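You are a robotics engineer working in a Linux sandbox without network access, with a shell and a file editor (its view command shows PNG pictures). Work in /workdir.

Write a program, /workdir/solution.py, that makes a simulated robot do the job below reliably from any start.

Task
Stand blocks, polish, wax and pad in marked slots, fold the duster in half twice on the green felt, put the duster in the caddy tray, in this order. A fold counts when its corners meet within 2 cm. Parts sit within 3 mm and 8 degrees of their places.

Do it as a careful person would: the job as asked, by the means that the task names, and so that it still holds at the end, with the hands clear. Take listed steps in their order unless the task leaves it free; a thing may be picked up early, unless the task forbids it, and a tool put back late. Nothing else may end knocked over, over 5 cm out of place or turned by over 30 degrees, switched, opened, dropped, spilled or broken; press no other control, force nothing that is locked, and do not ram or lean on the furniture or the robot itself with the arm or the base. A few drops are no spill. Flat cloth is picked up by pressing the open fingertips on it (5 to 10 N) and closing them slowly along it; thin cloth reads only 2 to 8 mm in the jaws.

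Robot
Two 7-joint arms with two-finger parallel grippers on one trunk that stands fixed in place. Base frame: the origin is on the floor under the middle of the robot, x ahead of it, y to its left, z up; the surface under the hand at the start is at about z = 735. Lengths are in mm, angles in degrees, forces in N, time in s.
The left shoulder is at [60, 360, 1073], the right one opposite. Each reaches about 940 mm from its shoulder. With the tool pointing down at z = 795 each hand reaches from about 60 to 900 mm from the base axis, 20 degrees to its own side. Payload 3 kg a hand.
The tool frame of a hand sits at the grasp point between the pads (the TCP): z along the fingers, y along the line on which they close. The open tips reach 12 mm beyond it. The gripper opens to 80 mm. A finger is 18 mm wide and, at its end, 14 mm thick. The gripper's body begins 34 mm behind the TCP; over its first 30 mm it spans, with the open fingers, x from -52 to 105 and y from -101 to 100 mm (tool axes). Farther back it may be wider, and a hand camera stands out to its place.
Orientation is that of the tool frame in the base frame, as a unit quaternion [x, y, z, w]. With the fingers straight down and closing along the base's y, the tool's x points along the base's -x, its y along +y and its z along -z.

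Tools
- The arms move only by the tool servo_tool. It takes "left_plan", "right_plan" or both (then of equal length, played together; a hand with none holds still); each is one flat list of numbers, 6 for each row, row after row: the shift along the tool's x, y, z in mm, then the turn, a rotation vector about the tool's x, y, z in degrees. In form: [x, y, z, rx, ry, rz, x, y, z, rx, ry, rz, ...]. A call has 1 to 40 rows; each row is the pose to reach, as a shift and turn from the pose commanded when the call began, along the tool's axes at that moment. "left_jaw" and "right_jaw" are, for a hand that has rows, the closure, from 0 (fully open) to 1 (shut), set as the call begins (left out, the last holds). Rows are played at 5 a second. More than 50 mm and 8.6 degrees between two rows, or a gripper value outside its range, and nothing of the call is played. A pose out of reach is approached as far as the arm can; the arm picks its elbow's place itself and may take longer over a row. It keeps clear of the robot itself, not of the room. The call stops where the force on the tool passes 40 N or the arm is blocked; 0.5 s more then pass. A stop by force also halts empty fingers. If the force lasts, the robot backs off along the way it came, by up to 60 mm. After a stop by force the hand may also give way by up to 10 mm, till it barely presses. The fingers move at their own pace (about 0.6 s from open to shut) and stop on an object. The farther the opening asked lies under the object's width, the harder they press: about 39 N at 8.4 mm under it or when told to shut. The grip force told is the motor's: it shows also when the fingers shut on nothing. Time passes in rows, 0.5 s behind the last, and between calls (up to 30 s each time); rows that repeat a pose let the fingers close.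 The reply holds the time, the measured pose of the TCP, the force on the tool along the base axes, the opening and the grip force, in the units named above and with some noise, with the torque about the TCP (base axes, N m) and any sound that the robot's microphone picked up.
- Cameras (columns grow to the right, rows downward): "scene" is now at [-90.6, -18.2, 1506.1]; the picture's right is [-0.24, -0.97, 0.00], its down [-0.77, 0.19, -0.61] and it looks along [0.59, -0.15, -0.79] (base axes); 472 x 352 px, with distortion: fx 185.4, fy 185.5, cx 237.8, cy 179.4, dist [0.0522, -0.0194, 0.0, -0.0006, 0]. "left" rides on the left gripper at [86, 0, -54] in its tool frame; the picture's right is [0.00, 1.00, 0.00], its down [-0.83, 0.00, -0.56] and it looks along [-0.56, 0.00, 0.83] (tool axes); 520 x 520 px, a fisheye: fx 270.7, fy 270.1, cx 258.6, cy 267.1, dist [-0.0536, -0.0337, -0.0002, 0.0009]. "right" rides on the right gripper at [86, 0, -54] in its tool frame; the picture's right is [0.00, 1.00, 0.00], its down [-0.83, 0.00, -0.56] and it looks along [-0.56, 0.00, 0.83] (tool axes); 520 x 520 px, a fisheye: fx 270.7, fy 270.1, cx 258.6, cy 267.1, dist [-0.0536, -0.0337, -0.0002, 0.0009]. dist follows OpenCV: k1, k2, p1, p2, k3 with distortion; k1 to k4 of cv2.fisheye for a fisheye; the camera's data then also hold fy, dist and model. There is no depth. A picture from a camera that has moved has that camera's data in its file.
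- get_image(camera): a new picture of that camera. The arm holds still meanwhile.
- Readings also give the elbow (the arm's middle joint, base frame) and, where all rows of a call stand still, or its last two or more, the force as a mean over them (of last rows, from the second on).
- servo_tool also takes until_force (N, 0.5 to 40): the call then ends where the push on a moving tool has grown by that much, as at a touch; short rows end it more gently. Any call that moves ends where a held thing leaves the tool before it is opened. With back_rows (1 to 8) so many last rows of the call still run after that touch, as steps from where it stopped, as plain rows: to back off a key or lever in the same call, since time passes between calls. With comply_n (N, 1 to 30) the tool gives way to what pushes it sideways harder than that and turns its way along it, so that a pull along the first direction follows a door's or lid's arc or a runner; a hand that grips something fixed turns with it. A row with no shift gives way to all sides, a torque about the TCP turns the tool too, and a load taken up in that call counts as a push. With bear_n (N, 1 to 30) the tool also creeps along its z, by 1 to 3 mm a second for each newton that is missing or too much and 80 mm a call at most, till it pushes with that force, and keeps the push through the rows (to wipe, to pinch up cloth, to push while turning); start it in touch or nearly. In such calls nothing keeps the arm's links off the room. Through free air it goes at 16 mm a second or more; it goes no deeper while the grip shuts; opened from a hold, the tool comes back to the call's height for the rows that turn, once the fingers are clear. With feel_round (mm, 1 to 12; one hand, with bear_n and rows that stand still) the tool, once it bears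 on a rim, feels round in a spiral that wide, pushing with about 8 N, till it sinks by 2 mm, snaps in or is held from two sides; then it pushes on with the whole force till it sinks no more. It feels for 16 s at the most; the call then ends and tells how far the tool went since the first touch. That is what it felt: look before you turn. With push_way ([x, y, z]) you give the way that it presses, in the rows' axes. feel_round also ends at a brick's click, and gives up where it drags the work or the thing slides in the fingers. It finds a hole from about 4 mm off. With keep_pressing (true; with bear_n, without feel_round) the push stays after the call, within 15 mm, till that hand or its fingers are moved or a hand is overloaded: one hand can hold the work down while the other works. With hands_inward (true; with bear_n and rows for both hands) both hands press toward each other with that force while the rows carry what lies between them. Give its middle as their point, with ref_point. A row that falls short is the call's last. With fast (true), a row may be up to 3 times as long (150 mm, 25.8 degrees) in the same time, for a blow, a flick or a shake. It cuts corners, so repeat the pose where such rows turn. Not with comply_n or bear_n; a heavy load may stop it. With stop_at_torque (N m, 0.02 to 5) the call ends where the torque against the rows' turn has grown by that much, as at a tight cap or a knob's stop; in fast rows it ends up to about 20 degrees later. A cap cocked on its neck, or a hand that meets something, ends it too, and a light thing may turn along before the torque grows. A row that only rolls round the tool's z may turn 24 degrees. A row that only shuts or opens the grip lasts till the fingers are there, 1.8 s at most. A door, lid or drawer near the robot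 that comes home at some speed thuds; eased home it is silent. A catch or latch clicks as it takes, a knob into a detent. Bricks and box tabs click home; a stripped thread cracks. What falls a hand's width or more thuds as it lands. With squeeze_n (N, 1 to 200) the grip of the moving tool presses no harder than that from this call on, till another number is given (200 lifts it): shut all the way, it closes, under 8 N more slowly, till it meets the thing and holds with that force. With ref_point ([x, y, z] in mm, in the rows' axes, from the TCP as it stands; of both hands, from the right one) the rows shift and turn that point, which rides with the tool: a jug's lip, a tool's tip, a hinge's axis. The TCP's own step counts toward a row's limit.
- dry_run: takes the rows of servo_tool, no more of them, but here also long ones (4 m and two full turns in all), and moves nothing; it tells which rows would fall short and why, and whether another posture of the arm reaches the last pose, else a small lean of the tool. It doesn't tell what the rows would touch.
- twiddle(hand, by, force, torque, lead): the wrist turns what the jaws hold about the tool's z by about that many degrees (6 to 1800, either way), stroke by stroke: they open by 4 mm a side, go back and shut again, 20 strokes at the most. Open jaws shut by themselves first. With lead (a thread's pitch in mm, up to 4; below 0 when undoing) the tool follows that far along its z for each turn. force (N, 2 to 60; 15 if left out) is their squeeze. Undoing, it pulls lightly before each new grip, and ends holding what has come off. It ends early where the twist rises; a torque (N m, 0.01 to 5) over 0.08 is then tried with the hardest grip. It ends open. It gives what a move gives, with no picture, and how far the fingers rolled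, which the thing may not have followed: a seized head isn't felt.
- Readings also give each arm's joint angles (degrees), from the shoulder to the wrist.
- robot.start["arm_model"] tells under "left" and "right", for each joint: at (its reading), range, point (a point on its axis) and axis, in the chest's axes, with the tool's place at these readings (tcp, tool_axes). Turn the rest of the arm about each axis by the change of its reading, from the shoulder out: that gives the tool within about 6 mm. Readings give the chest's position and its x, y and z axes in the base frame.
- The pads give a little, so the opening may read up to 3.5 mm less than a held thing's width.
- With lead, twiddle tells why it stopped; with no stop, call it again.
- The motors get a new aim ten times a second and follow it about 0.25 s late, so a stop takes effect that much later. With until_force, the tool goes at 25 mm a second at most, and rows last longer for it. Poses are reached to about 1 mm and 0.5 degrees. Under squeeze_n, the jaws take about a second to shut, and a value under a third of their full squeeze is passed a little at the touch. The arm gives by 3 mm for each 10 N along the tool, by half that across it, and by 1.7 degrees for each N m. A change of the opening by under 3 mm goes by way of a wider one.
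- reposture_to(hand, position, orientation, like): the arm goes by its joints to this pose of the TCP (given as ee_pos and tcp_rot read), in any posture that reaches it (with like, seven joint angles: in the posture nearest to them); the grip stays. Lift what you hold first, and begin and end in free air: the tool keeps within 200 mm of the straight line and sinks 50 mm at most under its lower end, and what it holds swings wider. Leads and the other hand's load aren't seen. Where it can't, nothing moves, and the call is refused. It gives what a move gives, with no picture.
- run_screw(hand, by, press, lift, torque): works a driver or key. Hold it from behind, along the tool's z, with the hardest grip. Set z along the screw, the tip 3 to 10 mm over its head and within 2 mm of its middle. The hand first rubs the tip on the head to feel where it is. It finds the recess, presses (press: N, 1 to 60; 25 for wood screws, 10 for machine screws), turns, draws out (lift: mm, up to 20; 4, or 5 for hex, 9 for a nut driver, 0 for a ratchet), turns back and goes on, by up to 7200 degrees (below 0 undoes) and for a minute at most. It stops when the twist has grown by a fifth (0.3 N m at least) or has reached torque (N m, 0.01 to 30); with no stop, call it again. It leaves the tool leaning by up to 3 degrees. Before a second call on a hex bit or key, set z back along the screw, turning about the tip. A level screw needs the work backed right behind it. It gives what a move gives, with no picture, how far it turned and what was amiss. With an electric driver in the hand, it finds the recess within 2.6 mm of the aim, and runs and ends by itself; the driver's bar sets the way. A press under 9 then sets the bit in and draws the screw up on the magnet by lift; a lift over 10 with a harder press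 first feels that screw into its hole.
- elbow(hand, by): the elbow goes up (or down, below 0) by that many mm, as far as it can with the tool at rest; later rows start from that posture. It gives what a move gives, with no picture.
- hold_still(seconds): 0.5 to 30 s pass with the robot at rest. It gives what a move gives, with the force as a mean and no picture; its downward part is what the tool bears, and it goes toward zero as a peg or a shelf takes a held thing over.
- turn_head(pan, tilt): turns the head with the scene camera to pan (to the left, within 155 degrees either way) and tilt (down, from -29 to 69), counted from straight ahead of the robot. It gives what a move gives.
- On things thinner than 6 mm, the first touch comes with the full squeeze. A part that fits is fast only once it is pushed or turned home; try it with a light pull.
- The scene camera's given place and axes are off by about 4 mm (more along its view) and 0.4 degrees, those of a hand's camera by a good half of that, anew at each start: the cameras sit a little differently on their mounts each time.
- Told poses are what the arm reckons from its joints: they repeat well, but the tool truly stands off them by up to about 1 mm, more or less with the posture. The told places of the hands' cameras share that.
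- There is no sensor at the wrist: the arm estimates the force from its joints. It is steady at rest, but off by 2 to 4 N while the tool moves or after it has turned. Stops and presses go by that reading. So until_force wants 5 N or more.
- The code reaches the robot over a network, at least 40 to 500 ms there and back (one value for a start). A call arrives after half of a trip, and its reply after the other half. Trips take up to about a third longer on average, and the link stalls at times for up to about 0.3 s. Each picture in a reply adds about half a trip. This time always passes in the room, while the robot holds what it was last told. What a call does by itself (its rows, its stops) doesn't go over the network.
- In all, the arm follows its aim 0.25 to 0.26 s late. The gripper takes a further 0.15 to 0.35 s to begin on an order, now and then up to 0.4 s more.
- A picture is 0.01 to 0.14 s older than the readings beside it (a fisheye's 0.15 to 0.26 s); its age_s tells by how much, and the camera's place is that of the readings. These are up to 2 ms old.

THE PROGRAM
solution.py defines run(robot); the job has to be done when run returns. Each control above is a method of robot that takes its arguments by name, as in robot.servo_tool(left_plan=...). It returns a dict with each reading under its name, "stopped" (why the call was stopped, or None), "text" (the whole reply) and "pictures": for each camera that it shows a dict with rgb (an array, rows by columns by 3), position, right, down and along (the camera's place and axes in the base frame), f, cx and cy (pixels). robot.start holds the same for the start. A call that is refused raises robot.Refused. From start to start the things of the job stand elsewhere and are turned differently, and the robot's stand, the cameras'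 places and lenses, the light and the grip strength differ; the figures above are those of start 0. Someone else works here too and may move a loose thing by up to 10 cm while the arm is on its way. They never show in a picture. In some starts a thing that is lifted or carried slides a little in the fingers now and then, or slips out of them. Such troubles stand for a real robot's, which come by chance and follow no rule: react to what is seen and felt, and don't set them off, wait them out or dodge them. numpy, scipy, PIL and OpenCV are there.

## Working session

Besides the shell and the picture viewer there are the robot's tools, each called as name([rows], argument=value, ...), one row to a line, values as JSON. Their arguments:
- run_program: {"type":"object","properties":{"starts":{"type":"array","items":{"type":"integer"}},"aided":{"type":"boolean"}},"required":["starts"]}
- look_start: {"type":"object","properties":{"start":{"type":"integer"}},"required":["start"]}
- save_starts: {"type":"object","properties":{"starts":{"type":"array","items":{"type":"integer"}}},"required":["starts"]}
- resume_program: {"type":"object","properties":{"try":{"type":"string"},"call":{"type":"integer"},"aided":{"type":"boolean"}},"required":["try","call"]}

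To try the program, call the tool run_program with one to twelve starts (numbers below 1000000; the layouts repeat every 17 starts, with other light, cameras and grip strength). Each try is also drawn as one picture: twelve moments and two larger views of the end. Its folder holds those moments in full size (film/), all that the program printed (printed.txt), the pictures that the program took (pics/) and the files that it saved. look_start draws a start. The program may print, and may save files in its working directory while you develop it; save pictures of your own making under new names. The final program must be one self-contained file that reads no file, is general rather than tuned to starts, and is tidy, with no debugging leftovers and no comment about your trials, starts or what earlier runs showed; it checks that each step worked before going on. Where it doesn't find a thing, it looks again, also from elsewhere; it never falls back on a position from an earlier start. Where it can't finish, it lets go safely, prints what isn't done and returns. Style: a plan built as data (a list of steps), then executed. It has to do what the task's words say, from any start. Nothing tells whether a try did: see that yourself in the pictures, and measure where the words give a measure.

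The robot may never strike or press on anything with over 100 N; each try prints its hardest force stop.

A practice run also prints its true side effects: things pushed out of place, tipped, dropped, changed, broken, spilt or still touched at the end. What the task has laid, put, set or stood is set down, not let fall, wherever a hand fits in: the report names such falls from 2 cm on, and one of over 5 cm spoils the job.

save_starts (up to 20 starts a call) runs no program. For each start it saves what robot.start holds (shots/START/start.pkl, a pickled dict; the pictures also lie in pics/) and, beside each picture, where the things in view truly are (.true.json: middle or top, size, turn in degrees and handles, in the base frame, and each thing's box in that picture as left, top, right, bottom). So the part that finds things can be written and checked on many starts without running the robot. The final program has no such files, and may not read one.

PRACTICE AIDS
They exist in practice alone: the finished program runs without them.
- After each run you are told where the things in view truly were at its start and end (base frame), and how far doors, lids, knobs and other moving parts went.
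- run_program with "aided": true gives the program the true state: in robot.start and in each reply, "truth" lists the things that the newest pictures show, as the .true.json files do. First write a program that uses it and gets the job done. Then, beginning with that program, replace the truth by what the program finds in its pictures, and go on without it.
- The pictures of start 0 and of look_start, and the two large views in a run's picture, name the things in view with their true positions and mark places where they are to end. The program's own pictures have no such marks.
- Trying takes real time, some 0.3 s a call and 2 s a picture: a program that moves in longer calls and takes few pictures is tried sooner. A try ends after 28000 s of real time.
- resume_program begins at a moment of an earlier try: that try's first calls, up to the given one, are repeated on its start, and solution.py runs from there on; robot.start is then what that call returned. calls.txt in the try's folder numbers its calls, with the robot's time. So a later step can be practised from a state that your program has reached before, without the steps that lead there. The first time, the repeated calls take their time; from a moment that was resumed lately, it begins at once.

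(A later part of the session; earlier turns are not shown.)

run_program(starts=[28,33,27], aided=true)

```text
start 28: the program ran to its end; ended at 420 s after 201 calls; force stops 0; side effects: none; picture: runs/006_start28/film.png
truly, at the start (base frame, mm): purple sanding block middle [378.0, 11.0, 767.0], turned 9.0 degrees; red sanding block middle [509.0, 240.0, 765.0], turned -142.0 degrees; orange sanding block middle [416.0, 279.0, 765.0], turned 173.0 degrees; green sanding block middle [484.0, 55.0, 767.0], turned 94.0 degrees; blue sanding block middle [489.0, 173.0, 765.0], turned -102.0 degrees; polish bottle middle [570.0, 246.0, 782.0], turned -79.0 degrees; wax tin middle [401.0, 190.0, 762.0], turned 154.0 degrees; buffing pad middle [311.0, 203.0, 773.0], turned -74.0 degrees; duster middle [684.0, 224.0, 752.0], its own corners [[620.0, 305.0, 736.0], [704.0, 322.0, 746.0], [693.0, 132.0, 736.0], [584.0, 206.0, 736.0]], 26% lying open; green felt top [464.0, -56.0, 737.0], turned 90.0 degrees; caddy tray top [576.0, -386.0, 741.0], turned -90.0 degrees; door lever middle [872.0, 512.0, 1021.0], turned to -0.0 degrees (shut 0.0, open 40.0)
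truly, at the end (base frame, mm): purple sanding block middle [342.0, -292.0, 773.0], turned -90.0 degrees; red sanding block middle [627.0, -6.0, 747.0], turned -30.0 degrees; orange sanding block middle [416.0, 279.0, 765.0], turned 173.0 degrees; green sanding block middle [484.0, 55.0, 767.0], turned 94.0 degrees; blue sanding block middle [489.0, 173.0, 765.0], turned -102.0 degrees; polish bottle middle [570.0, 246.0, 782.0], turned -79.0 degrees; wax tin middle [401.0, 190.0, 762.0], turned 154.0 degrees; buffing pad middle [311.0, 203.0, 773.0], turned -74.0 degrees; duster middle [684.0, 224.0, 752.0], its own corners [[620.0, 305.0, 736.0], [704.0, 322.0, 746.0], [693.0, 132.0, 736.0], [584.0, 206.0, 736.0]], 26% lying open; green felt top [464.0, -56.0, 737.0], turned 90.0 degrees; caddy tray top [576.0, -386.0, 741.0], turned -90.0 degrees; finishing caddy middle [492.0, -386.0, 752.0], turned -90.0 degrees; blue work t-shirt middle [429.0, -798.0, 785.0], its own corners (two of the hem, then the upper outer ends) [[386.0, -897.0, 741.0], [405.0, -865.0, 740.0], [469.0, -895.0, 769.0], [455.0, -895.0, 743.0]], the middle of its top edge [451.0, -740.0, 818.0], 12% lying open; washing basket middle [435.0, -795.0, 777.0], turned -180.0 degrees; door lever middle [872.0, 512.0, 1021.0], turned to -0.0 degrees (shut 0.0, open 40.0)
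truly, parts that move: door lever turns from 0 (shut) to 40 (open) degrees: -0 at the start, -0 to -0 on the way, -0 at the end
the red block would not go into its slot
calls 201

start 33: the program ran to its end; ended at 420 s after 221 calls; force stops 0; side effects: none; picture: runs/006_start33/film.png
truly, at the start (base frame, mm): purple sanding block middle [543.0, 188.0, 765.0], turned -133.0 degrees; red sanding block middle [479.0, 225.0, 765.0], turned 26.0 degrees; orange sanding block middle [540.0, 264.0, 765.0], turned 124.0 degrees; green sanding block middle [402.0, 210.0, 765.0], turned 124.0 degrees; blue sanding block middle [736.0, 34.0, 767.0], turned -165.0 degrees; polish bottle middle [397.0, 295.0, 782.0], turned 162.0 degrees; wax tin middle [606.0, 271.0, 762.0], turned -95.0 degrees; buffing pad middle [468.0, 30.0, 775.0], turned -79.0 degrees; duster middle [809.0, 203.0, 751.0], its own corners [[741.0, 284.0, 736.0], [826.0, 294.0, 739.0], [827.0, 119.0, 736.0], [710.0, 168.0, 737.0]], 27% lying open; green felt top [564.0, -56.0, 737.0], turned 90.0 degrees; caddy tray top [676.0, -386.0, 741.0], turned -90.0 degrees; finishing caddy middle [592.0, -386.0, 752.0], turned -90.0 degrees
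truly, at the end (base frame, mm): purple sanding block middle [441.0, -292.0, 773.0], turned -90.0 degrees; red sanding block middle [442.0, -339.0, 773.0], turned -89.0 degrees; orange sanding block middle [441.0, -386.0, 773.0], turned 91.0 degrees; green sanding block middle [442.0, -433.0, 773.0], turned 91.0 degrees; blue sanding block middle [443.0, -480.0, 773.0], turned -89.0 degrees; polish bottle middle [417.0, -219.0, 755.0], turned 80.0 degrees; wax tin middle [606.0, 271.0, 762.0], turned -95.0 degrees; buffing pad middle [468.0, 30.0, 775.0], turned -79.0 degrees; duster middle [809.0, 203.0, 751.0], its own corners [[741.0, 284.0, 736.0], [826.0, 294.0, 739.0], [827.0, 119.0, 736.0], [710.0, 168.0, 737.0]], 27% lying open; green felt top [564.0, -56.0, 737.0], turned 90.0 degrees; caddy tray top [676.0, -386.0, 741.0], turned -90.0 degrees; finishing caddy middle [592.0, -386.0, 752.0], turned -90.0 degrees; blue work t-shirt middle [529.0, -799.0, 785.0], its own corners (two of the hem, then the upper outer ends) [[486.0, -897.0, 741.0], [505.0, -865.0, 740.0], [569.0, -895.0, 769.0], [554.0, -895.0, 743.0]], the middle of its top edge [551.0, -740.0, 818.0], 12% lying open; washing basket middle [535.0, -795.0, 777.0], turned 180.0 degrees
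no hand can get at the polish
calls 221

start 27: the program ran to its end; ended at 366 s after 213 calls; force stops 0; side effects: none; picture: runs/006_start27/film.png
truly, at the start (base frame, mm): purple sanding block middle [474.0, 218.0, 765.0], turned -129.0 degrees; red sanding block middle [305.0, 164.0, 765.0], turned 21.0 degrees; orange sanding block middle [409.0, 230.0, 765.0], turned -162.0 degrees; green sanding block middle [359.0, 227.0, 765.0], turned 18.0 degrees; blue sanding block middle [398.0, 36.0, 767.0], turned -60.0 degrees; polish bottle middle [376.0, 149.0, 782.0], turned 29.0 degrees; wax tin middle [452.0, 148.0, 762.0], turned 79.0 degrees; buffing pad middle [557.0, -80.0, 775.0], turned 86.0 degrees; duster middle [687.0, 145.0, 752.0], its own corners [[641.0, 222.0, 737.0], [730.0, 231.0, 743.0], [677.0, 57.0, 736.0], [599.0, 133.0, 736.0]], 25% lying open; green felt top [464.0, -106.0, 737.0], turned 90.0 degrees; caddy tray top [576.0, -436.0, 741.0], turned -90.0 degrees; finishing caddy middle [492.0, -436.0, 752.0], turned -90.0 degrees
truly, at the end (base frame, mm): purple sanding block middle [343.0, -342.0, 773.0], turned -90.0 degrees; red sanding block middle [342.0, -389.0, 773.0], turned -90.0 degrees; orange sanding block middle [343.0, -435.0, 773.0], turned -90.0 degrees; green sanding block middle [343.0, -482.0, 773.0], turned 90.0 degrees; blue sanding block middle [342.0, -530.0, 773.0], turned -90.0 degrees; polish bottle middle [422.0, -358.0, 790.0], turned 29.0 degrees; wax tin middle [452.0, 148.0, 762.0], turned 79.0 degrees; buffing pad middle [557.0, -80.0, 775.0], turned 86.0 degrees; duster middle [687.0, 145.0, 752.0], its own corners [[641.0, 222.0, 737.0], [730.0, 231.0, 743.0],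 [677.0, 57.0, 736.0], [599.0, 133.0, 736.0]], 25% lying open; green felt top [464.0, -106.0, 737.0], turned 90.0 degrees; caddy tray top [577.0, -435.0, 741.0], turned -90.0 degrees; finishing caddy middle [493.0, -435.0, 752.0], turned -90.0 degrees; blue work t-shirt middle [429.0, -848.0, 785.0], its own corners (two of the hem, then the upper outer ends) [[386.0, -947.0, 741.0], [405.0, -915.0, 740.0], [469.0, -945.0, 769.0], [455.0, -945.0, 743.0]], the middle of its top edge [451.0, -790.0, 818.0], 12% lying open; washing basket middle [435.0, -845.0, 777.0], turned -180.0 degrees
no hand can get at the wax
calls 213
```

```bash
cd /workdir/runs; grep -v -E "search|recheck|track_caddy" 006_start28/log.txt | cut -c1-250 | head -36; echo; grep -E -B4 -A3 "carry.*False" 006_start33/log.txt | cut -c1-300; grep -h try_slot 006*/log.txt | sed 's/G(.*),//' | cut -c1-110; grep "search (red" 006_start28/log.txt | tail -2;  grep "search (polish" 006_start33/log.txt | tail -2
```

```text
[7 14s w21] measure_caddy () -> True (P([476. -56. 737.] [0. 0. 0.]), P([ 493.6 -385.9  769. ] [0.  0.  0.1]), [ 0.   1.8  0.8 -0.2 -0.1  0. ])
[25 48s w75] survey () -> None 
[32 65s w103] pick (purple block, G(right w20 True foot [ 0.  -0.2 48.7] up [0.2 0.2])) -> True TRUE [379.0, 11.0, 767.0] yaw 10.0 tilt 0
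[33 67s w106]    stop: stopped in row 8 (right hand): the held thing left the tool ['stopped in row 8 (right hand): the held thing left the tool; the commanded pose is now the measured one'] (array([374.4, -26.9, 867.1]), 0.0)
[33 67s w106] carry (G(right w20 True foot [ 0.  -0.2 48.7] up [0.2 0.2]), P([ 343.1 -292.3  842.7] [   0.9 -179.8   -0.4])) -> False 
[41 81s w121] survey () -> None 
[47 95s w131] pick (purple block, G(right w20 True foot [-1.   0.  47.4] up [0.6 0. ])) -> True TRUE [378.0, 20.0, 767.0] yaw 10.0 tilt 1
[48 100s w138] carry (G(right w20 True foot [-1.   0.  47.4] up [0.6 0. ]), P([ 342.3 -292.2  841.4] [   0.4 -179.4   -0. ])) -> True 
[49 100s w139] measure_hold (purple block, G(right w20 True foot [-2.1 -0.3 47.4] up [1.2 0.3]), V) -> True TRUE [343.0, -292.0, 823.0] yaw -89.0 tilt 1
[52 102s w143] measure_hold (purple block, G(right w20 True foot [-1.8 -0.2 46.9] up [1.  0.3]), V) -> True TRUE [343.0, -292.0, 808.0] yaw -90.0 tilt 1
[55 107s w147]    stop: stopped in row 11 (right hand): touch [] (array([ 341.5, -291.4,  791.1]), 19.6)
[55 107s w147] try_slot (purple block, G(right w20 True foot [-1.8 -0.2 46.9] up [1.  0.3]), False) -> True TRUE [342.0, -291.0, 773.0] yaw -90.0 tilt 1
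[58 111s w151] check_seated (purple block, V) -> None P([ 343.2 -292.2  742.9] [-0.   0.1  0.2]) TRUE [342.0, -292.0, 773.0] yaw -90.0 tilt 0
[58 111s w151] stand (purple block) -> None TRUE [342.0, -292.0, 773.0] yaw -90.0 tilt 0
[64 124s w160] pick (red block, G(left w50 False foot [-0.1  0.3 48.3] up [ 0.2 -0.3])) -> True TRUE [511.0, 237.0, 765.0] yaw -142.0 tilt 0
[65 129s w166] carry (G(left w50 False foot [-0.1  0.3 48.3] up [ 0.2 -0.3]), P([595.9 -26.1 785.3] [-173.5  -46.5   -0.2])) -> True 
[66 129s w167] measure_hold (red block, G(left w50 False foot [ 2.6  1.9 51. ] up [-25.1  -0.7]), V) -> True TRUE [594.0, -27.0, 850.0] yaw -150.0 tilt 0
[68 133s w172]    stop: stopped in row 7 (left hand): touch [] (array([613.5, -14.6, 783.3]), 49.6)
[70 136s w174] set_aside (red block, G(left w50 False foot [ 2.6  1.9 51. ] up [-25.1  -0.7])) -> None TRUE [627.0, -6.0, 747.0] yaw -30.0 tilt 90
[73 143s w181] pick (red block, G(right w20 True foot [ 0.  0. 48.] up [0. 0.])) -> False TRUE [627.0, -6.0, 747.0] yaw -30.0 tilt 90
[79 158s w193]    stop: stopped in row 5 (left hand): touch [] (array([635.1,   3.2, 770.6]), 63.6)
[80 160s w194] pick (red block, G(left w50 False foot [ 33.9  -0.  -25. ] up [-39.8   0. ])) -> False TRUE [627.0, -6.0, 747.0] yaw -30.0 tilt 90
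[98 193s w230] survey () -> None 
[103 206s w238]    stop: stopped in row 4 (left hand): touch [] (array([636. ,   2.7, 771.8]), 63.6)
[104 208s w239] pick (red block, G(left w50 False foot [ 33.9  -0.  -25. ] up [-39.8   0. ])) -> False TRUE [627.0, -6.0, 747.0] yaw -30.0 tilt 90
[111 220s w253] survey () -> None 
[117 239s w265]    stop: stopped in row 4 (left hand): touch [] (array([635.3,   1.9, 771.3]), 63.6)
[118 240s w266] pick (red block, G(left w50 False foot [ 33.9   0.  -25. ] up [-39.8  -0. ])) -> False TRUE [627.0, -6.0, 747.0] yaw -30.0 tilt 90
[136 275s w303] survey () -> None 
[141 289s w313]    stop: stopped in row 4 (left hand): touch [] (array([634.9,   3.1, 770.5]), 63.6)
[142 291s w315] pick (red block, G(left w50 False foot [ 33.9   0.  -25. ] up [-39.8   0. ])) -> False TRUE [627.0, -6.0, 747.0] yaw -30.0 tilt 90
[146 301s w323] unwind (left) -> None [-2.6, -22.6, 2.6, 149.4, 1.3, 53.0, -0.8]
[151 309s w333] survey () -> None 
[157 328s w346]    stop: stopped in row 4 (left hand): touch [] (array([635. ,   2.8, 771.1]), 63.6)
[158 329s w347] pick (red block, G(left w50 False foot [ 33.9   0.  -25. ] up [-39.8  -0. ])) -> False TRUE [627.0, -6.0, 747.0] yaw -30.0 tilt 90
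[167 350s w366] unwind (right) -> None [-2.9, -22.7, 2.9, 149.6, 1.5, 52.7, -0.8]

[103 203s w245] search (wax, (V, V, V, V, V, V, V, V), arr, None) -> None None TRUE [606.0, 271.0, 762.0] yaw -95.0 tilt 0
[103 203s w245] survey () -> None 
[105 209s w250] recheck (orange block, V) -> None P([541.6 263.  735. ] [-0.1 -0.8 33. ]) TRUE [540.0, 264.0, 765.0] yaw 124.0 tilt 0
[109 217s w254] pick (orange block, G(left w20 False foot [-1.1  0.6 47.5] up [1.  0.1])) -> True TRUE [541.0, 263.0, 765.0] yaw 122.0 tilt 0
[110 221s w259] carry (G(left w20 False foot [-1.1  0.6 47.5] up [1.  0.1]), P([594.2  63.3 784.5] [  46.1 -172.9    0.2])) -> True 
[111 221s w260] measure_hold (orange block, G(left w20 False foot [-0.4  0.  47.3] up [1.2 0. ]), V) -> True TRUE [594.0, 64.0, 846.0] yaw 120.0 tilt 1
[113 225s w264]    stop: stopped in row 6 (left hand): touch [] (array([594.5,  64.7, 785. ]), 19.5)
[115 228s w267] set_aside (orange block, G(left w20 False foot [-0.4  0.  47.3] up [1.2 0. ])) -> None TRUE [594.0, 65.0, 767.0] yaw 119.0 tilt 0
--
[158 304s w344] check_seated (green block, V) -> None P([ 441.1 -432.   743. ] [0.  0.1 0.2]) TRUE [442.0, -433.0, 773.0] yaw 91.0 tilt 0
[158 304s w344] stand (green block) -> None TRUE [442.0, -433.0, 773.0] yaw 91.0 tilt 0
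[160 308s w348] recheck (blue block, V) -> None P([736.   32.8 736.6] [ -0.5  -0.5 105.2]) TRUE [736.0, 34.0, 767.0] yaw -165.0 tilt 0
[164 316s w355] pick (blue block, G(left w50 False foot [-0.1 -0.8 47.2] up [0.5 0.4])) -> True TRUE [736.0, 34.0, 767.0] yaw -165.0 tilt 0
[165 319s w359] carry (G(left w50 False foot [-0.1 -0.8 47.2] up [0.5 0.4]), P([684.   34.5 784.2] [  46.3 -173.4   -0.4])) -> True 
[166 319s w361] measure_hold (blue block, G(left w50 False foot [-0.8 -1.1 48. ] up [-0.9  0.5]), V) -> True TRUE [683.0, 36.0, 839.0] yaw -150.0 tilt 0
[168 323s w365]    stop: stopped in row 6 (left hand): touch [] (array([682.6,  33.7, 784.1]), 49.5)
[170 326s w367] set_aside (blue block, G(left w50 False foot [-0.8 -1.1 48. ] up [-0.9  0.5])) -> None TRUE [683.0, 35.0, 767.0] yaw -150.0 tilt 0
[29 59s w105] try_slot (purple block,  False) -> True TRUE [343.0, -342.0, 773.0] yaw -90.0 tilt 0
[51 100s w148] try_slot (red block,  False) -> True TRUE [341.0, -390.0, 773.0] yaw -90.0 tilt 0
[81 153s w205] try_slot (orange block,  False) -> True TRUE [342.0, -436.0, 773.0] yaw -90.0 tilt 1
[114 210s w258] try_slot (green block,  False) -> True TRUE [342.0, -483.0, 773.0] yaw 90.0 tilt 1
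[134 241s w291] try_slot (blue block,  False) -> False TRUE [344.0, -530.0, 799.0] yaw -90.0 tilt 1
[138 245s w295] try_slot (blue block,  False) -> False TRUE [343.0, -530.0, 798.0] yaw -90.0 tilt 1
[146 253s w305] try_slot (blue block,  False) -> False TRUE [346.0, -529.0, 798.0] yaw -90.0 tilt 8
[156 274s w337] try_slot (blue block,  True) -> False TRUE [337.0, -529.0, 788.0] yaw -90.0 tilt 13
[166 286s w353] try_slot (blue block,  True) -> False TRUE [343.0, -529.0, 773.0] yaw -89.0 tilt 1
[187 324s w398] try_slot (blue block,  False) -> True TRUE [343.0, -530.0, 774.0] yaw -90.0 tilt 2
[207 356s w461] try_slot (polish,  False) -> True TRUE [422.0, -358.0, 790.0] yaw 29.0 tilt 0
[55 107s w147] try_slot (purple block,  False) -> True TRUE [342.0, -291.0, 773.0] yaw -90.0 tilt 1
[43 88s w127] try_slot (purple block,  False) -> True TRUE [442.0, -292.0, 773.0] yaw -89.0 tilt 1
[82 163s w207] try_slot (red block,  False) -> True TRUE [442.0, -339.0, 773.0] yaw -89.0 tilt 1
[139 270s w308] try_slot (orange block,  False) -> True TRUE [442.0, -387.0, 773.0] yaw 91.0 tilt 0
[155 301s w340] try_slot (green block,  False) -> True TRUE [442.0, -433.0, 773.0] yaw 91.0 tilt 0
[188 360s w409] try_slot (blue block,  False) -> True TRUE [442.0, -480.0, 773.0] yaw -89.0 tilt 1
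[208 395s w473] try_slot (polish,  False) -> True TRUE [522.0, -308.0, 790.0] yaw 163.0 tilt 0
[191 394s w421] search (red block, (V, V, V), arr, 1) -> None None TRUE [627.0, -6.0, 747.0] yaw -30.0 tilt 90
[191 394s w423] search (red block, (V, V, V), arr, None) -> None P([598.6 -17.3 747. ] [53.5 89.5 89.5]) TRUE [627.0, -6.0, 747.0] yaw -30.0 tilt 90
[218 412s w498] search (polish, (V, V, V), arr, 1) -> None None TRUE [538.0, 5.0, 928.0] yaw 74.0 tilt 15
[218 412s w500] search (polish, (V, V, V), arr, None) -> None P([ 410.2 -306.7  753. ] [-126.2    2.4  126.2]) TRUE [538.0, 5.0, 928.0] yaw 74.0 tilt 15
```

```bash
cd /workdir; ls; wc -l dev/src/*.py dev/*.py; cat dev/mk.sh
```

```text
dev
pics
runs
shots
solution.py
start0
  113 dev/src/10_base.py
  226 dev/src/20_view.py
  200 dev/src/25_parts.py
  105 dev/src/30_caddy.py
  190 dev/src/40_arms.py
  157 dev/src/50_bench.py
  246 dev/src/55_stand.py
   77 dev/base0.py
   13 dev/data.py
   57 dev/dbg.py
   22 dev/e1.py
   17 dev/e2.py
   71 dev/e3.py
   17 dev/lib.py
   19 dev/mont.py
   28 dev/t1.py
   53 dev/t2.py
   12 dev/t3.py
   41 dev/vis.py
    9 dev/x_parts.py
 1673 total
#!/bin/bash
# mk.sh [extra files]: builds ../solution.py from src/ plus development extras
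cd /workdir/dev; python3 - "$@" <<'PY'
import glob, sys
s = '\n\n\n'.join(open(f).read().strip('\n') for f in sorted(glob.glob('src/*.py')) + sys.argv[1:]) + '\n'
compile(s, 'solution.py', 'exec'); open('../solution.py', 'w').write(s); print(s.count('\n'), 'lines')
PY
date
```

```bash
cd /workdir; cat dev/src/10_base.py dev/src/20_view.py
```

```text
"""Tidies a finishing bench: stands the parts in the caddy, folds the duster and lays it in the tray.

Lengths are in mm, angles in degrees and forces in N; places are in the robot's base frame.
"""
import itertools
from dataclasses import dataclass
from functools import cached_property

import cv2
import numpy as np
from scipy import ndimage
from scipy.optimize import linear_sum_assignment
from scipy.spatial.transform import Rotation

TABLE_Z = 735.0
FELT_Z = TABLE_Z + 2.0
FELT_SIDE = 370.0
UP = np.array([0.0, 0.0, 1.0])


class StepFailed(Exception):
    """A step of the plan could not be done."""


# ---------------------------------------------------------------- geometry

def turn(vector):
    return Rotation.from_rotvec(np.array(vector, float), degrees=True).as_matrix()


def turn_vector(matrix):
    return Rotation.from_matrix(matrix).as_rotvec(degrees=True)


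def spin(angle):
    return turn(angle * UP)


def norm(v):
    return np.linalg.norm(v, axis=-1)


def unit(v):
    v = np.asarray(v, float)
    return v / (norm(v)[..., None] + 1e-9)


def heading(v):
    return float(np.degrees(np.arctan2(v[1], v[0])))


def way(angle):
    return np.stack([np.cos(np.radians(angle)), np.sin(np.radians(angle))], -1)


def across(v):
    return np.stack([-v[..., 1], v[..., 0]], -1)


def wrap(angle, period=360.0):
    return (angle + period / 2) % period - period / 2


def at(xy, z):
    xy = np.asarray(xy, float)[..., :2]
    return np.concatenate([xy, np.broadcast_to(z, xy.shape[:-1])[..., None]], -1)


def grid(xs, ys):
    return np.stack(np.meshgrid(xs, ys, indexing="ij"), -1).astype(float)


def ramp(value, zero, one):
    return np.clip((value - zero) / (one - zero), 0.0, 1.0)


def box_distance(points, low, high):
    return norm(np.maximum(0.0, np.maximum(np.subtract(low, points), np.subtract(points, high))))


@dataclass
class Pose:
    """A place and the axes (columns) of a frame."""
    place: np.ndarray
    axes: np.ndarray

    def __call__(self, points):
        return np.asarray(points, float) @ self.axes.T + self.place

    def __matmul__(self, other):
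        return Pose(self(other.place), self.axes @ other.axes)

    @property
    def inverse(self):
        return Pose(-self.axes.T @ self.place, self.axes.T)

    @property
    def tilt(self):
        return float(np.degrees(np.arccos(np.clip(self.axes[2, 2], -1.0, 1.0))))

    def shifted(self, by):
        return Pose(self.place + by, self.axes)

    def at_height(self, z):
        return Pose(at(self.place, z), self.axes)

    def nudged(self, change, frame=np.eye(3)):
        """Shifted by change[:3] and turned on the spot by change[3:], both along the axes of frame."""
        return Pose(self.place + frame @ change[:3], turn(frame @ change[3:]) @ self.axes)

    def towards(self, other, share):
        twist = turn_vector(self.axes.T @ other.axes)
        return Pose(self.place + (other.place - self.place) * share, self.axes @ turn(twist * share))
# ---------------------------------------------------------------- pictures

# name: hue, hue tolerance, lowest and highest saturation
COLOURS = {
    "purple": (268, 20, 0.34, 1.0), "red": (2, 10, 0.58, 1.0), "orange": (28, 7, 0.67, 1.0),
    "green": (126, 18, 0.47, 1.0), "blue": (216, 14, 0.44, 1.0), "pink": (346, 20, 0.25, 0.52),
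    "yellow": (47, 10, 0.52, 1.0), "wood": (33, 9, 0.33, 0.68), "felt": (138, 28, 0.20, 0.62),
}
FINGER = [(x, y, z) for z, half, ys in ((14, 11, (-1, 16)), (-6, 12, (-1, 20)), (-22, 14, (2, 28)), (-36, 14, (2, 28)))
          for x in (-half, half) for y in ys]


class View:
    """One picture, with the means to look up points of the room in it."""

    def __init__(self, picture, tool=None, opening=0.0, mount_error=np.zeros(6)):
        self.rgb = np.asarray(picture["rgb"])
        self.lens = np.asarray(picture["dist"], float)
        self.fisheye = picture["model"] == "fisheye"
        self.focal = np.array([picture["f"], picture["fy"]])
        self.middle = np.array([picture["cx"], picture["cy"]])
        self.told = Pose(np.array(picture["position"], float),
                         np.array([picture["right"], picture["down"], picture["along"]], float).T)
        self.tool, self.opening = tool, opening
        self.eye = self.remounted(mount_error)
        self.colours = {}

    def remounted(self, mount_error):
        return self.told.nudged(mount_error, self.told.axes)

    def project(self, points, eye=None):
        local = (eye or self.eye).inverse(points)
        k = self.lens
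        if self.fisheye:
            off = norm(local[..., :2]) + 1e-9
            angle = np.minimum(np.arctan2(off, local[..., 2]), 1.3)
            flat = local[..., :2] * (angle * np.polyval([*k[3::-1], 1.0], angle ** 2) / off)[..., None]
        else:
            flat = local[..., :2] / np.maximum(local[..., 2:], 1.0)
            flat = flat * np.polyval([k[4], k[1], k[0], 1.0], np.minimum(norm(flat) ** 2, 3.0))[..., None]
        return flat * self.focal + self.middle

    def silhouette(self, points):
        mask = np.zeros(self.rgb.shape[:2], np.uint8)
        cv2.fillConvexPoly(mask, cv2.convexHull(self.project(points).round().astype(np.int32)), 1)
        return mask

    @cached_property
    def clear(self):
        """1 where the picture shows the room, 0 on the lens's rim and on the camera's own hand."""
        rows, columns = self.rgb.shape[:2]
        mask = np.ones((rows, columns), np.uint8)
        if self.fisheye:
            mask[norm(grid(np.arange(rows), np.arange(columns)) - self.middle[::-1]) > 0.955 * self.focal[0]] = 0
        if self.tool:
            brow = self.project(self.tool([(22, y, -29) for y in range(-200, 201, 10)]))
            cv2.fillPoly(mask, [np.vstack([brow, (2 * columns, rows), (-columns, rows)]).astype(np.int32)], 0)
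            for side in (-1, 1):
                mask &= 1 - self.silhouette(self.tool(np.add(FINGER, (0, self.opening / 2, 0)) * (1, side, 1)))
        return cv2.erode(mask, np.ones((5, 5), np.uint8), borderValue=0).astype(np.float32)

    def clear_of(self, things):
        """Like clear, but also 0 on the things, each given by points of its surface."""
        mask = self.clear.copy()
        for points in things:
            mask[cv2.dilate(self.silhouette(points), np.ones((7, 7), np.uint8)) > 0] = 0
        return mask

    @cached_property
    def hsv(self):
        """Hue, saturation and brightness, with the colour cast of the greyish things taken out."""
        smooth = cv2.GaussianBlur(self.rgb.astype(np.float32) / 255, (0, 0), 0.9)
        _, saturation, value = cv2.split(cv2.cvtColor(smooth, cv2.COLOR_RGB2HSV))
        grey = smooth[(saturation < 0.22) & (value > 0.15) & (value < 0.92)].sum(0, dtype=float) + 1.0
        return cv2.split(cv2.cvtColor(smooth * (grey.mean() / grey).astype(np.float32), cv2.COLOR_RGB2HSV))

    def colour(self, name):
        """How well each pixel suits the named colour, from 0 to 1."""
        if name not in self.colours:
            hue, saturation, value = self.hsv
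            if name in COLOURS:
                middle, spread, low, high = COLOURS[name]
                suits = (ramp(abs(wrap(hue - middle)), spread + 3, spread - 2) * ramp(value, 0.04, 0.08)
                         * ramp(saturation, low - 0.05, low + 0.04) * ramp(saturation, high + 0.06, high - 0.03))
            elif name.startswith("printed "):
                middle, spread = COLOURS[name.split()[1]][:2]
                tinted = ramp(abs(wrap(hue - middle)), spread + 6, spread) * ramp(saturation, 0.08, 0.2)
                suits = np.maximum(tinted, 0.6 * self.colour("white"))
            else:
                shade = value / (cv2.dilate(value, np.ones((31, 31), np.uint8)) + 1e-3)
                if name == "black":
                    suits = ramp(shade, 0.62, 0.45) * ramp(saturation, 0.45, 0.3)
                else:
                    suits = ramp(shade, 0.25, 0.4) * ramp(saturation, 0.32, 0.2)
            self.colours[name] = suits.astype(np.float32)
        return self.colours[name]

    @cached_property
    def tones(self):
        """Brightness and two colour differences, on a scale on which steps count alike in light and shade."""
        logs = np.log(cv2.GaussianBlur(self.rgb.astype(np.float32), (0, 0), 0.7) + 25.0)
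        return logs @ np.array([[0.3, 0.5, 0.2], [1.0, -1.0, 0.0], [-0.45, -0.45, 0.9]], np.float32).T

    @cached_property
    def edges(self):
        """Edge strength (up to 1) times the cosine and the sine of twice the edge normal's angle."""
        du, dv = (cv2.Sobel(self.tones, cv2.CV_32F, *order, scale=1 / 8) for order in ((1, 0), (0, 1)))
        doubled = cv2.GaussianBlur(np.dstack([(du * du - dv * dv).sum(2), (2 * du * dv).sum(2)]), (0, 0), 0.8)
        return (doubled / (norm(doubled)[..., None] + 0.03 ** 2)).astype(np.float32)


def sample(image, pixels):
    """The image's values at the pixels; 0 outside it."""
    flat = np.asarray(pixels, np.float32).reshape(-1, 2)
    padded = np.vstack([flat, np.zeros((256 - len(flat) % 256, 2), np.float32)]).reshape(-1, 256, 2)
    values = cv2.remap(image, padded, None, cv2.INTER_LINEAR).reshape(-1, *image.shape[2:])
    return values[:len(flat)].reshape(pixels.shape[:-1] + image.shape[2:])


def edge_offsets(view, pixels, normals, reach, brighter=None):
    """How far along its normal the likeliest edge lies from each pixel, and how distinct that edge is.

    Where brighter is set, only an edge counts at which the picture gets brighter along the normal.
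    """
    steps = np.arange(-reach - 1.5, reach + 1.6, 0.5)
    line = pixels[:, None] + steps[:, None] * normals[:, None]
    tones = np.mean([sample(view.tones, line + side * across(normals)[:, None]) for side in (-1.2, 0.0, 1.2)], 0)
    change = tones[:, 4:] - tones[:, :-4]
    strength, steps = norm(change), steps[2:-2]
    if brighter is not None:
        strength = np.where(brighter[:, None], np.maximum(change[..., 0], 0.0), strength)
    peaks = (strength[:, 1:-1] >= strength[:, :-2]) & (strength[:, 1:-1] > strength[:, 2:])
    merit = peaks * strength[:, 1:-1] / (strength[:, 1:-1] + 0.12) * np.exp(-0.7 * (steps[1:-1] / reach) ** 2)
    best, rows = merit.argmax(1) + 1, np.arange(len(pixels))
    before, peak, after = (strength[rows, best + i] for i in (-1, 0, 1))
    offsets = steps[best] + np.clip(0.25 * (after - before) / (2 * peak - before - after + 1e-9), -0.25, 0.25)
    return offsets, ramp(peak, 0.025, 0.09) * peaks[rows, best - 1]


def edge_pixels(view, pose, points, tangents):
    pixels = view.project(pose(points))
    return pixels, across(unit(view.project(pose(points + 0.1 * tangents)) - pixels))


def fit_edges(sightings, sigma, reaches):
    """Finds the change (0 give or take sigma) that lays a model's edges on those of its pictures.

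    sightings(change) lists for each picture: the view, a function from a change to the edges' pixels,
    their normals, and which of them get brighter along the normal.
    Gives the change and the share of the model's edges that the pictures bear out.
    """
    sigma = np.array(sigma, float)
    change, support = np.zeros(len(sigma)), 0.0
    free = np.flatnonzero(sigma)
    prior = np.diag(sigma[free] ** -2.0)
    for reach in reaches:
        rows = []
        for view, pixels_at, normals, brighter in sightings(change):
            if len(normals):
                pixels = pixels_at(change)
                slopes = [((pixels_at(change + 0.01 * np.eye(len(sigma))[i]) - pixels) * normals).sum(1) / 0.01
                          for i in free]
                rows.append(np.column_stack([*edge_offsets(view, pixels, normals, reach, brighter), *slopes]))
        if sum(map(len, rows)) < 12:
            return change, 0.0
        rows = np.vstack(rows)
        offsets, distinct, slopes = rows[:, 0], rows[:, 1], rows[:, 2:]
        step = np.zeros(len(free))
        for scale in np.geomspace(reach, max(reach / 5, 0.5), 6):
            weights = distinct / (1 + ((offsets - slopes @ step) / scale) ** 2) ** 2
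            step = np.linalg.solve(slopes.T * weights @ slopes + prior,
                                   slopes.T @ (weights * offsets) - prior @ change[free])
        change[free] += step
        support = float(np.mean(distinct * (abs(offsets - slopes @ step) < 1.2)))
    return change, support


def match_plan(views, z, evidence, pattern, yaws, cell=4.0):
    """Finds a level pattern at height z in front of the robot. Gives its pose and how well it matches.

    evidence(view) is an image and pattern(points) a function of the plane, both from -1 to 1.
    """
    points = at(grid(np.arange(-100, 1250, cell), np.arange(-1100, 1100, cell)), z)
    total, weight = 0.0, 0.3
    for view in views:
        pixels = view.project(points)
        seen = sample(view.clear, pixels)
        total, weight = total + seen * sample(evidence(view), pixels), weight + seen
    plan = (total / weight).astype(np.float32)
    half = int(290 / cell)
    window = grid(*[np.arange(-half, half + 1) * cell] * 2)
    matches = []
    for yaw in yaws:
        template = pattern(window @ spin(yaw)[:2, :2]).astype(np.float32)
        _, score, _, (column, row) = cv2.minMaxLoc(cv2.matchTemplate(plan, template, cv2.TM_CCORR))
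        matches.append((Pose(points[row + half, column + half], spin(yaw)), score / abs(template).sum()))
    return max(matches, key=lambda match: match[1])


def rectangle_edges(middle, size, gap=5.0):
    """Points and tangents, anticlockwise, round a level rectangle."""
    corners = np.add(middle, np.array([(1, -1), (1, 1), (-1, 1), (-1, -1)]) * size / 2)
    sides = [line_edge(at(a, 0.0), at(b, 0.0), gap) for a, b in zip(corners, np.roll(corners, -1, 0))]
    return np.vstack(sides)


def line_edge(start, end, gap=3.0):
    """Rows of a point and its tangent along a straight edge, short of its ends."""
    length, tangent = norm(end - start), unit(end - start)
    points = start + np.linspace(2.0, length - 2.0, max(2, int(length / gap)))[:, None] * tangent
    return np.hstack([points, np.broadcast_to(tangent, points.shape)])


def circle_edge(middle, radius, z=0.0, count=36):
    out = way(np.arange(count) * 360 / count)
    return np.hstack([at(middle + radius * out, z), at(across(out), 0.0)])


def find_felt(views):
    """The pose of the felt's middle, or None."""
    def pattern(points):
        off = abs(points).max(-1) - FELT_SIDE / 2
        return 1.0 * (off < 0) - 1.0 * ((off >= 0) & (off < 20))

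    pose, score = match_plan(views, FELT_Z, lambda view: 2 * view.colour("felt") - 1, pattern, range(-45, 45, 3))
    return pose if score > 0.3 else None
```

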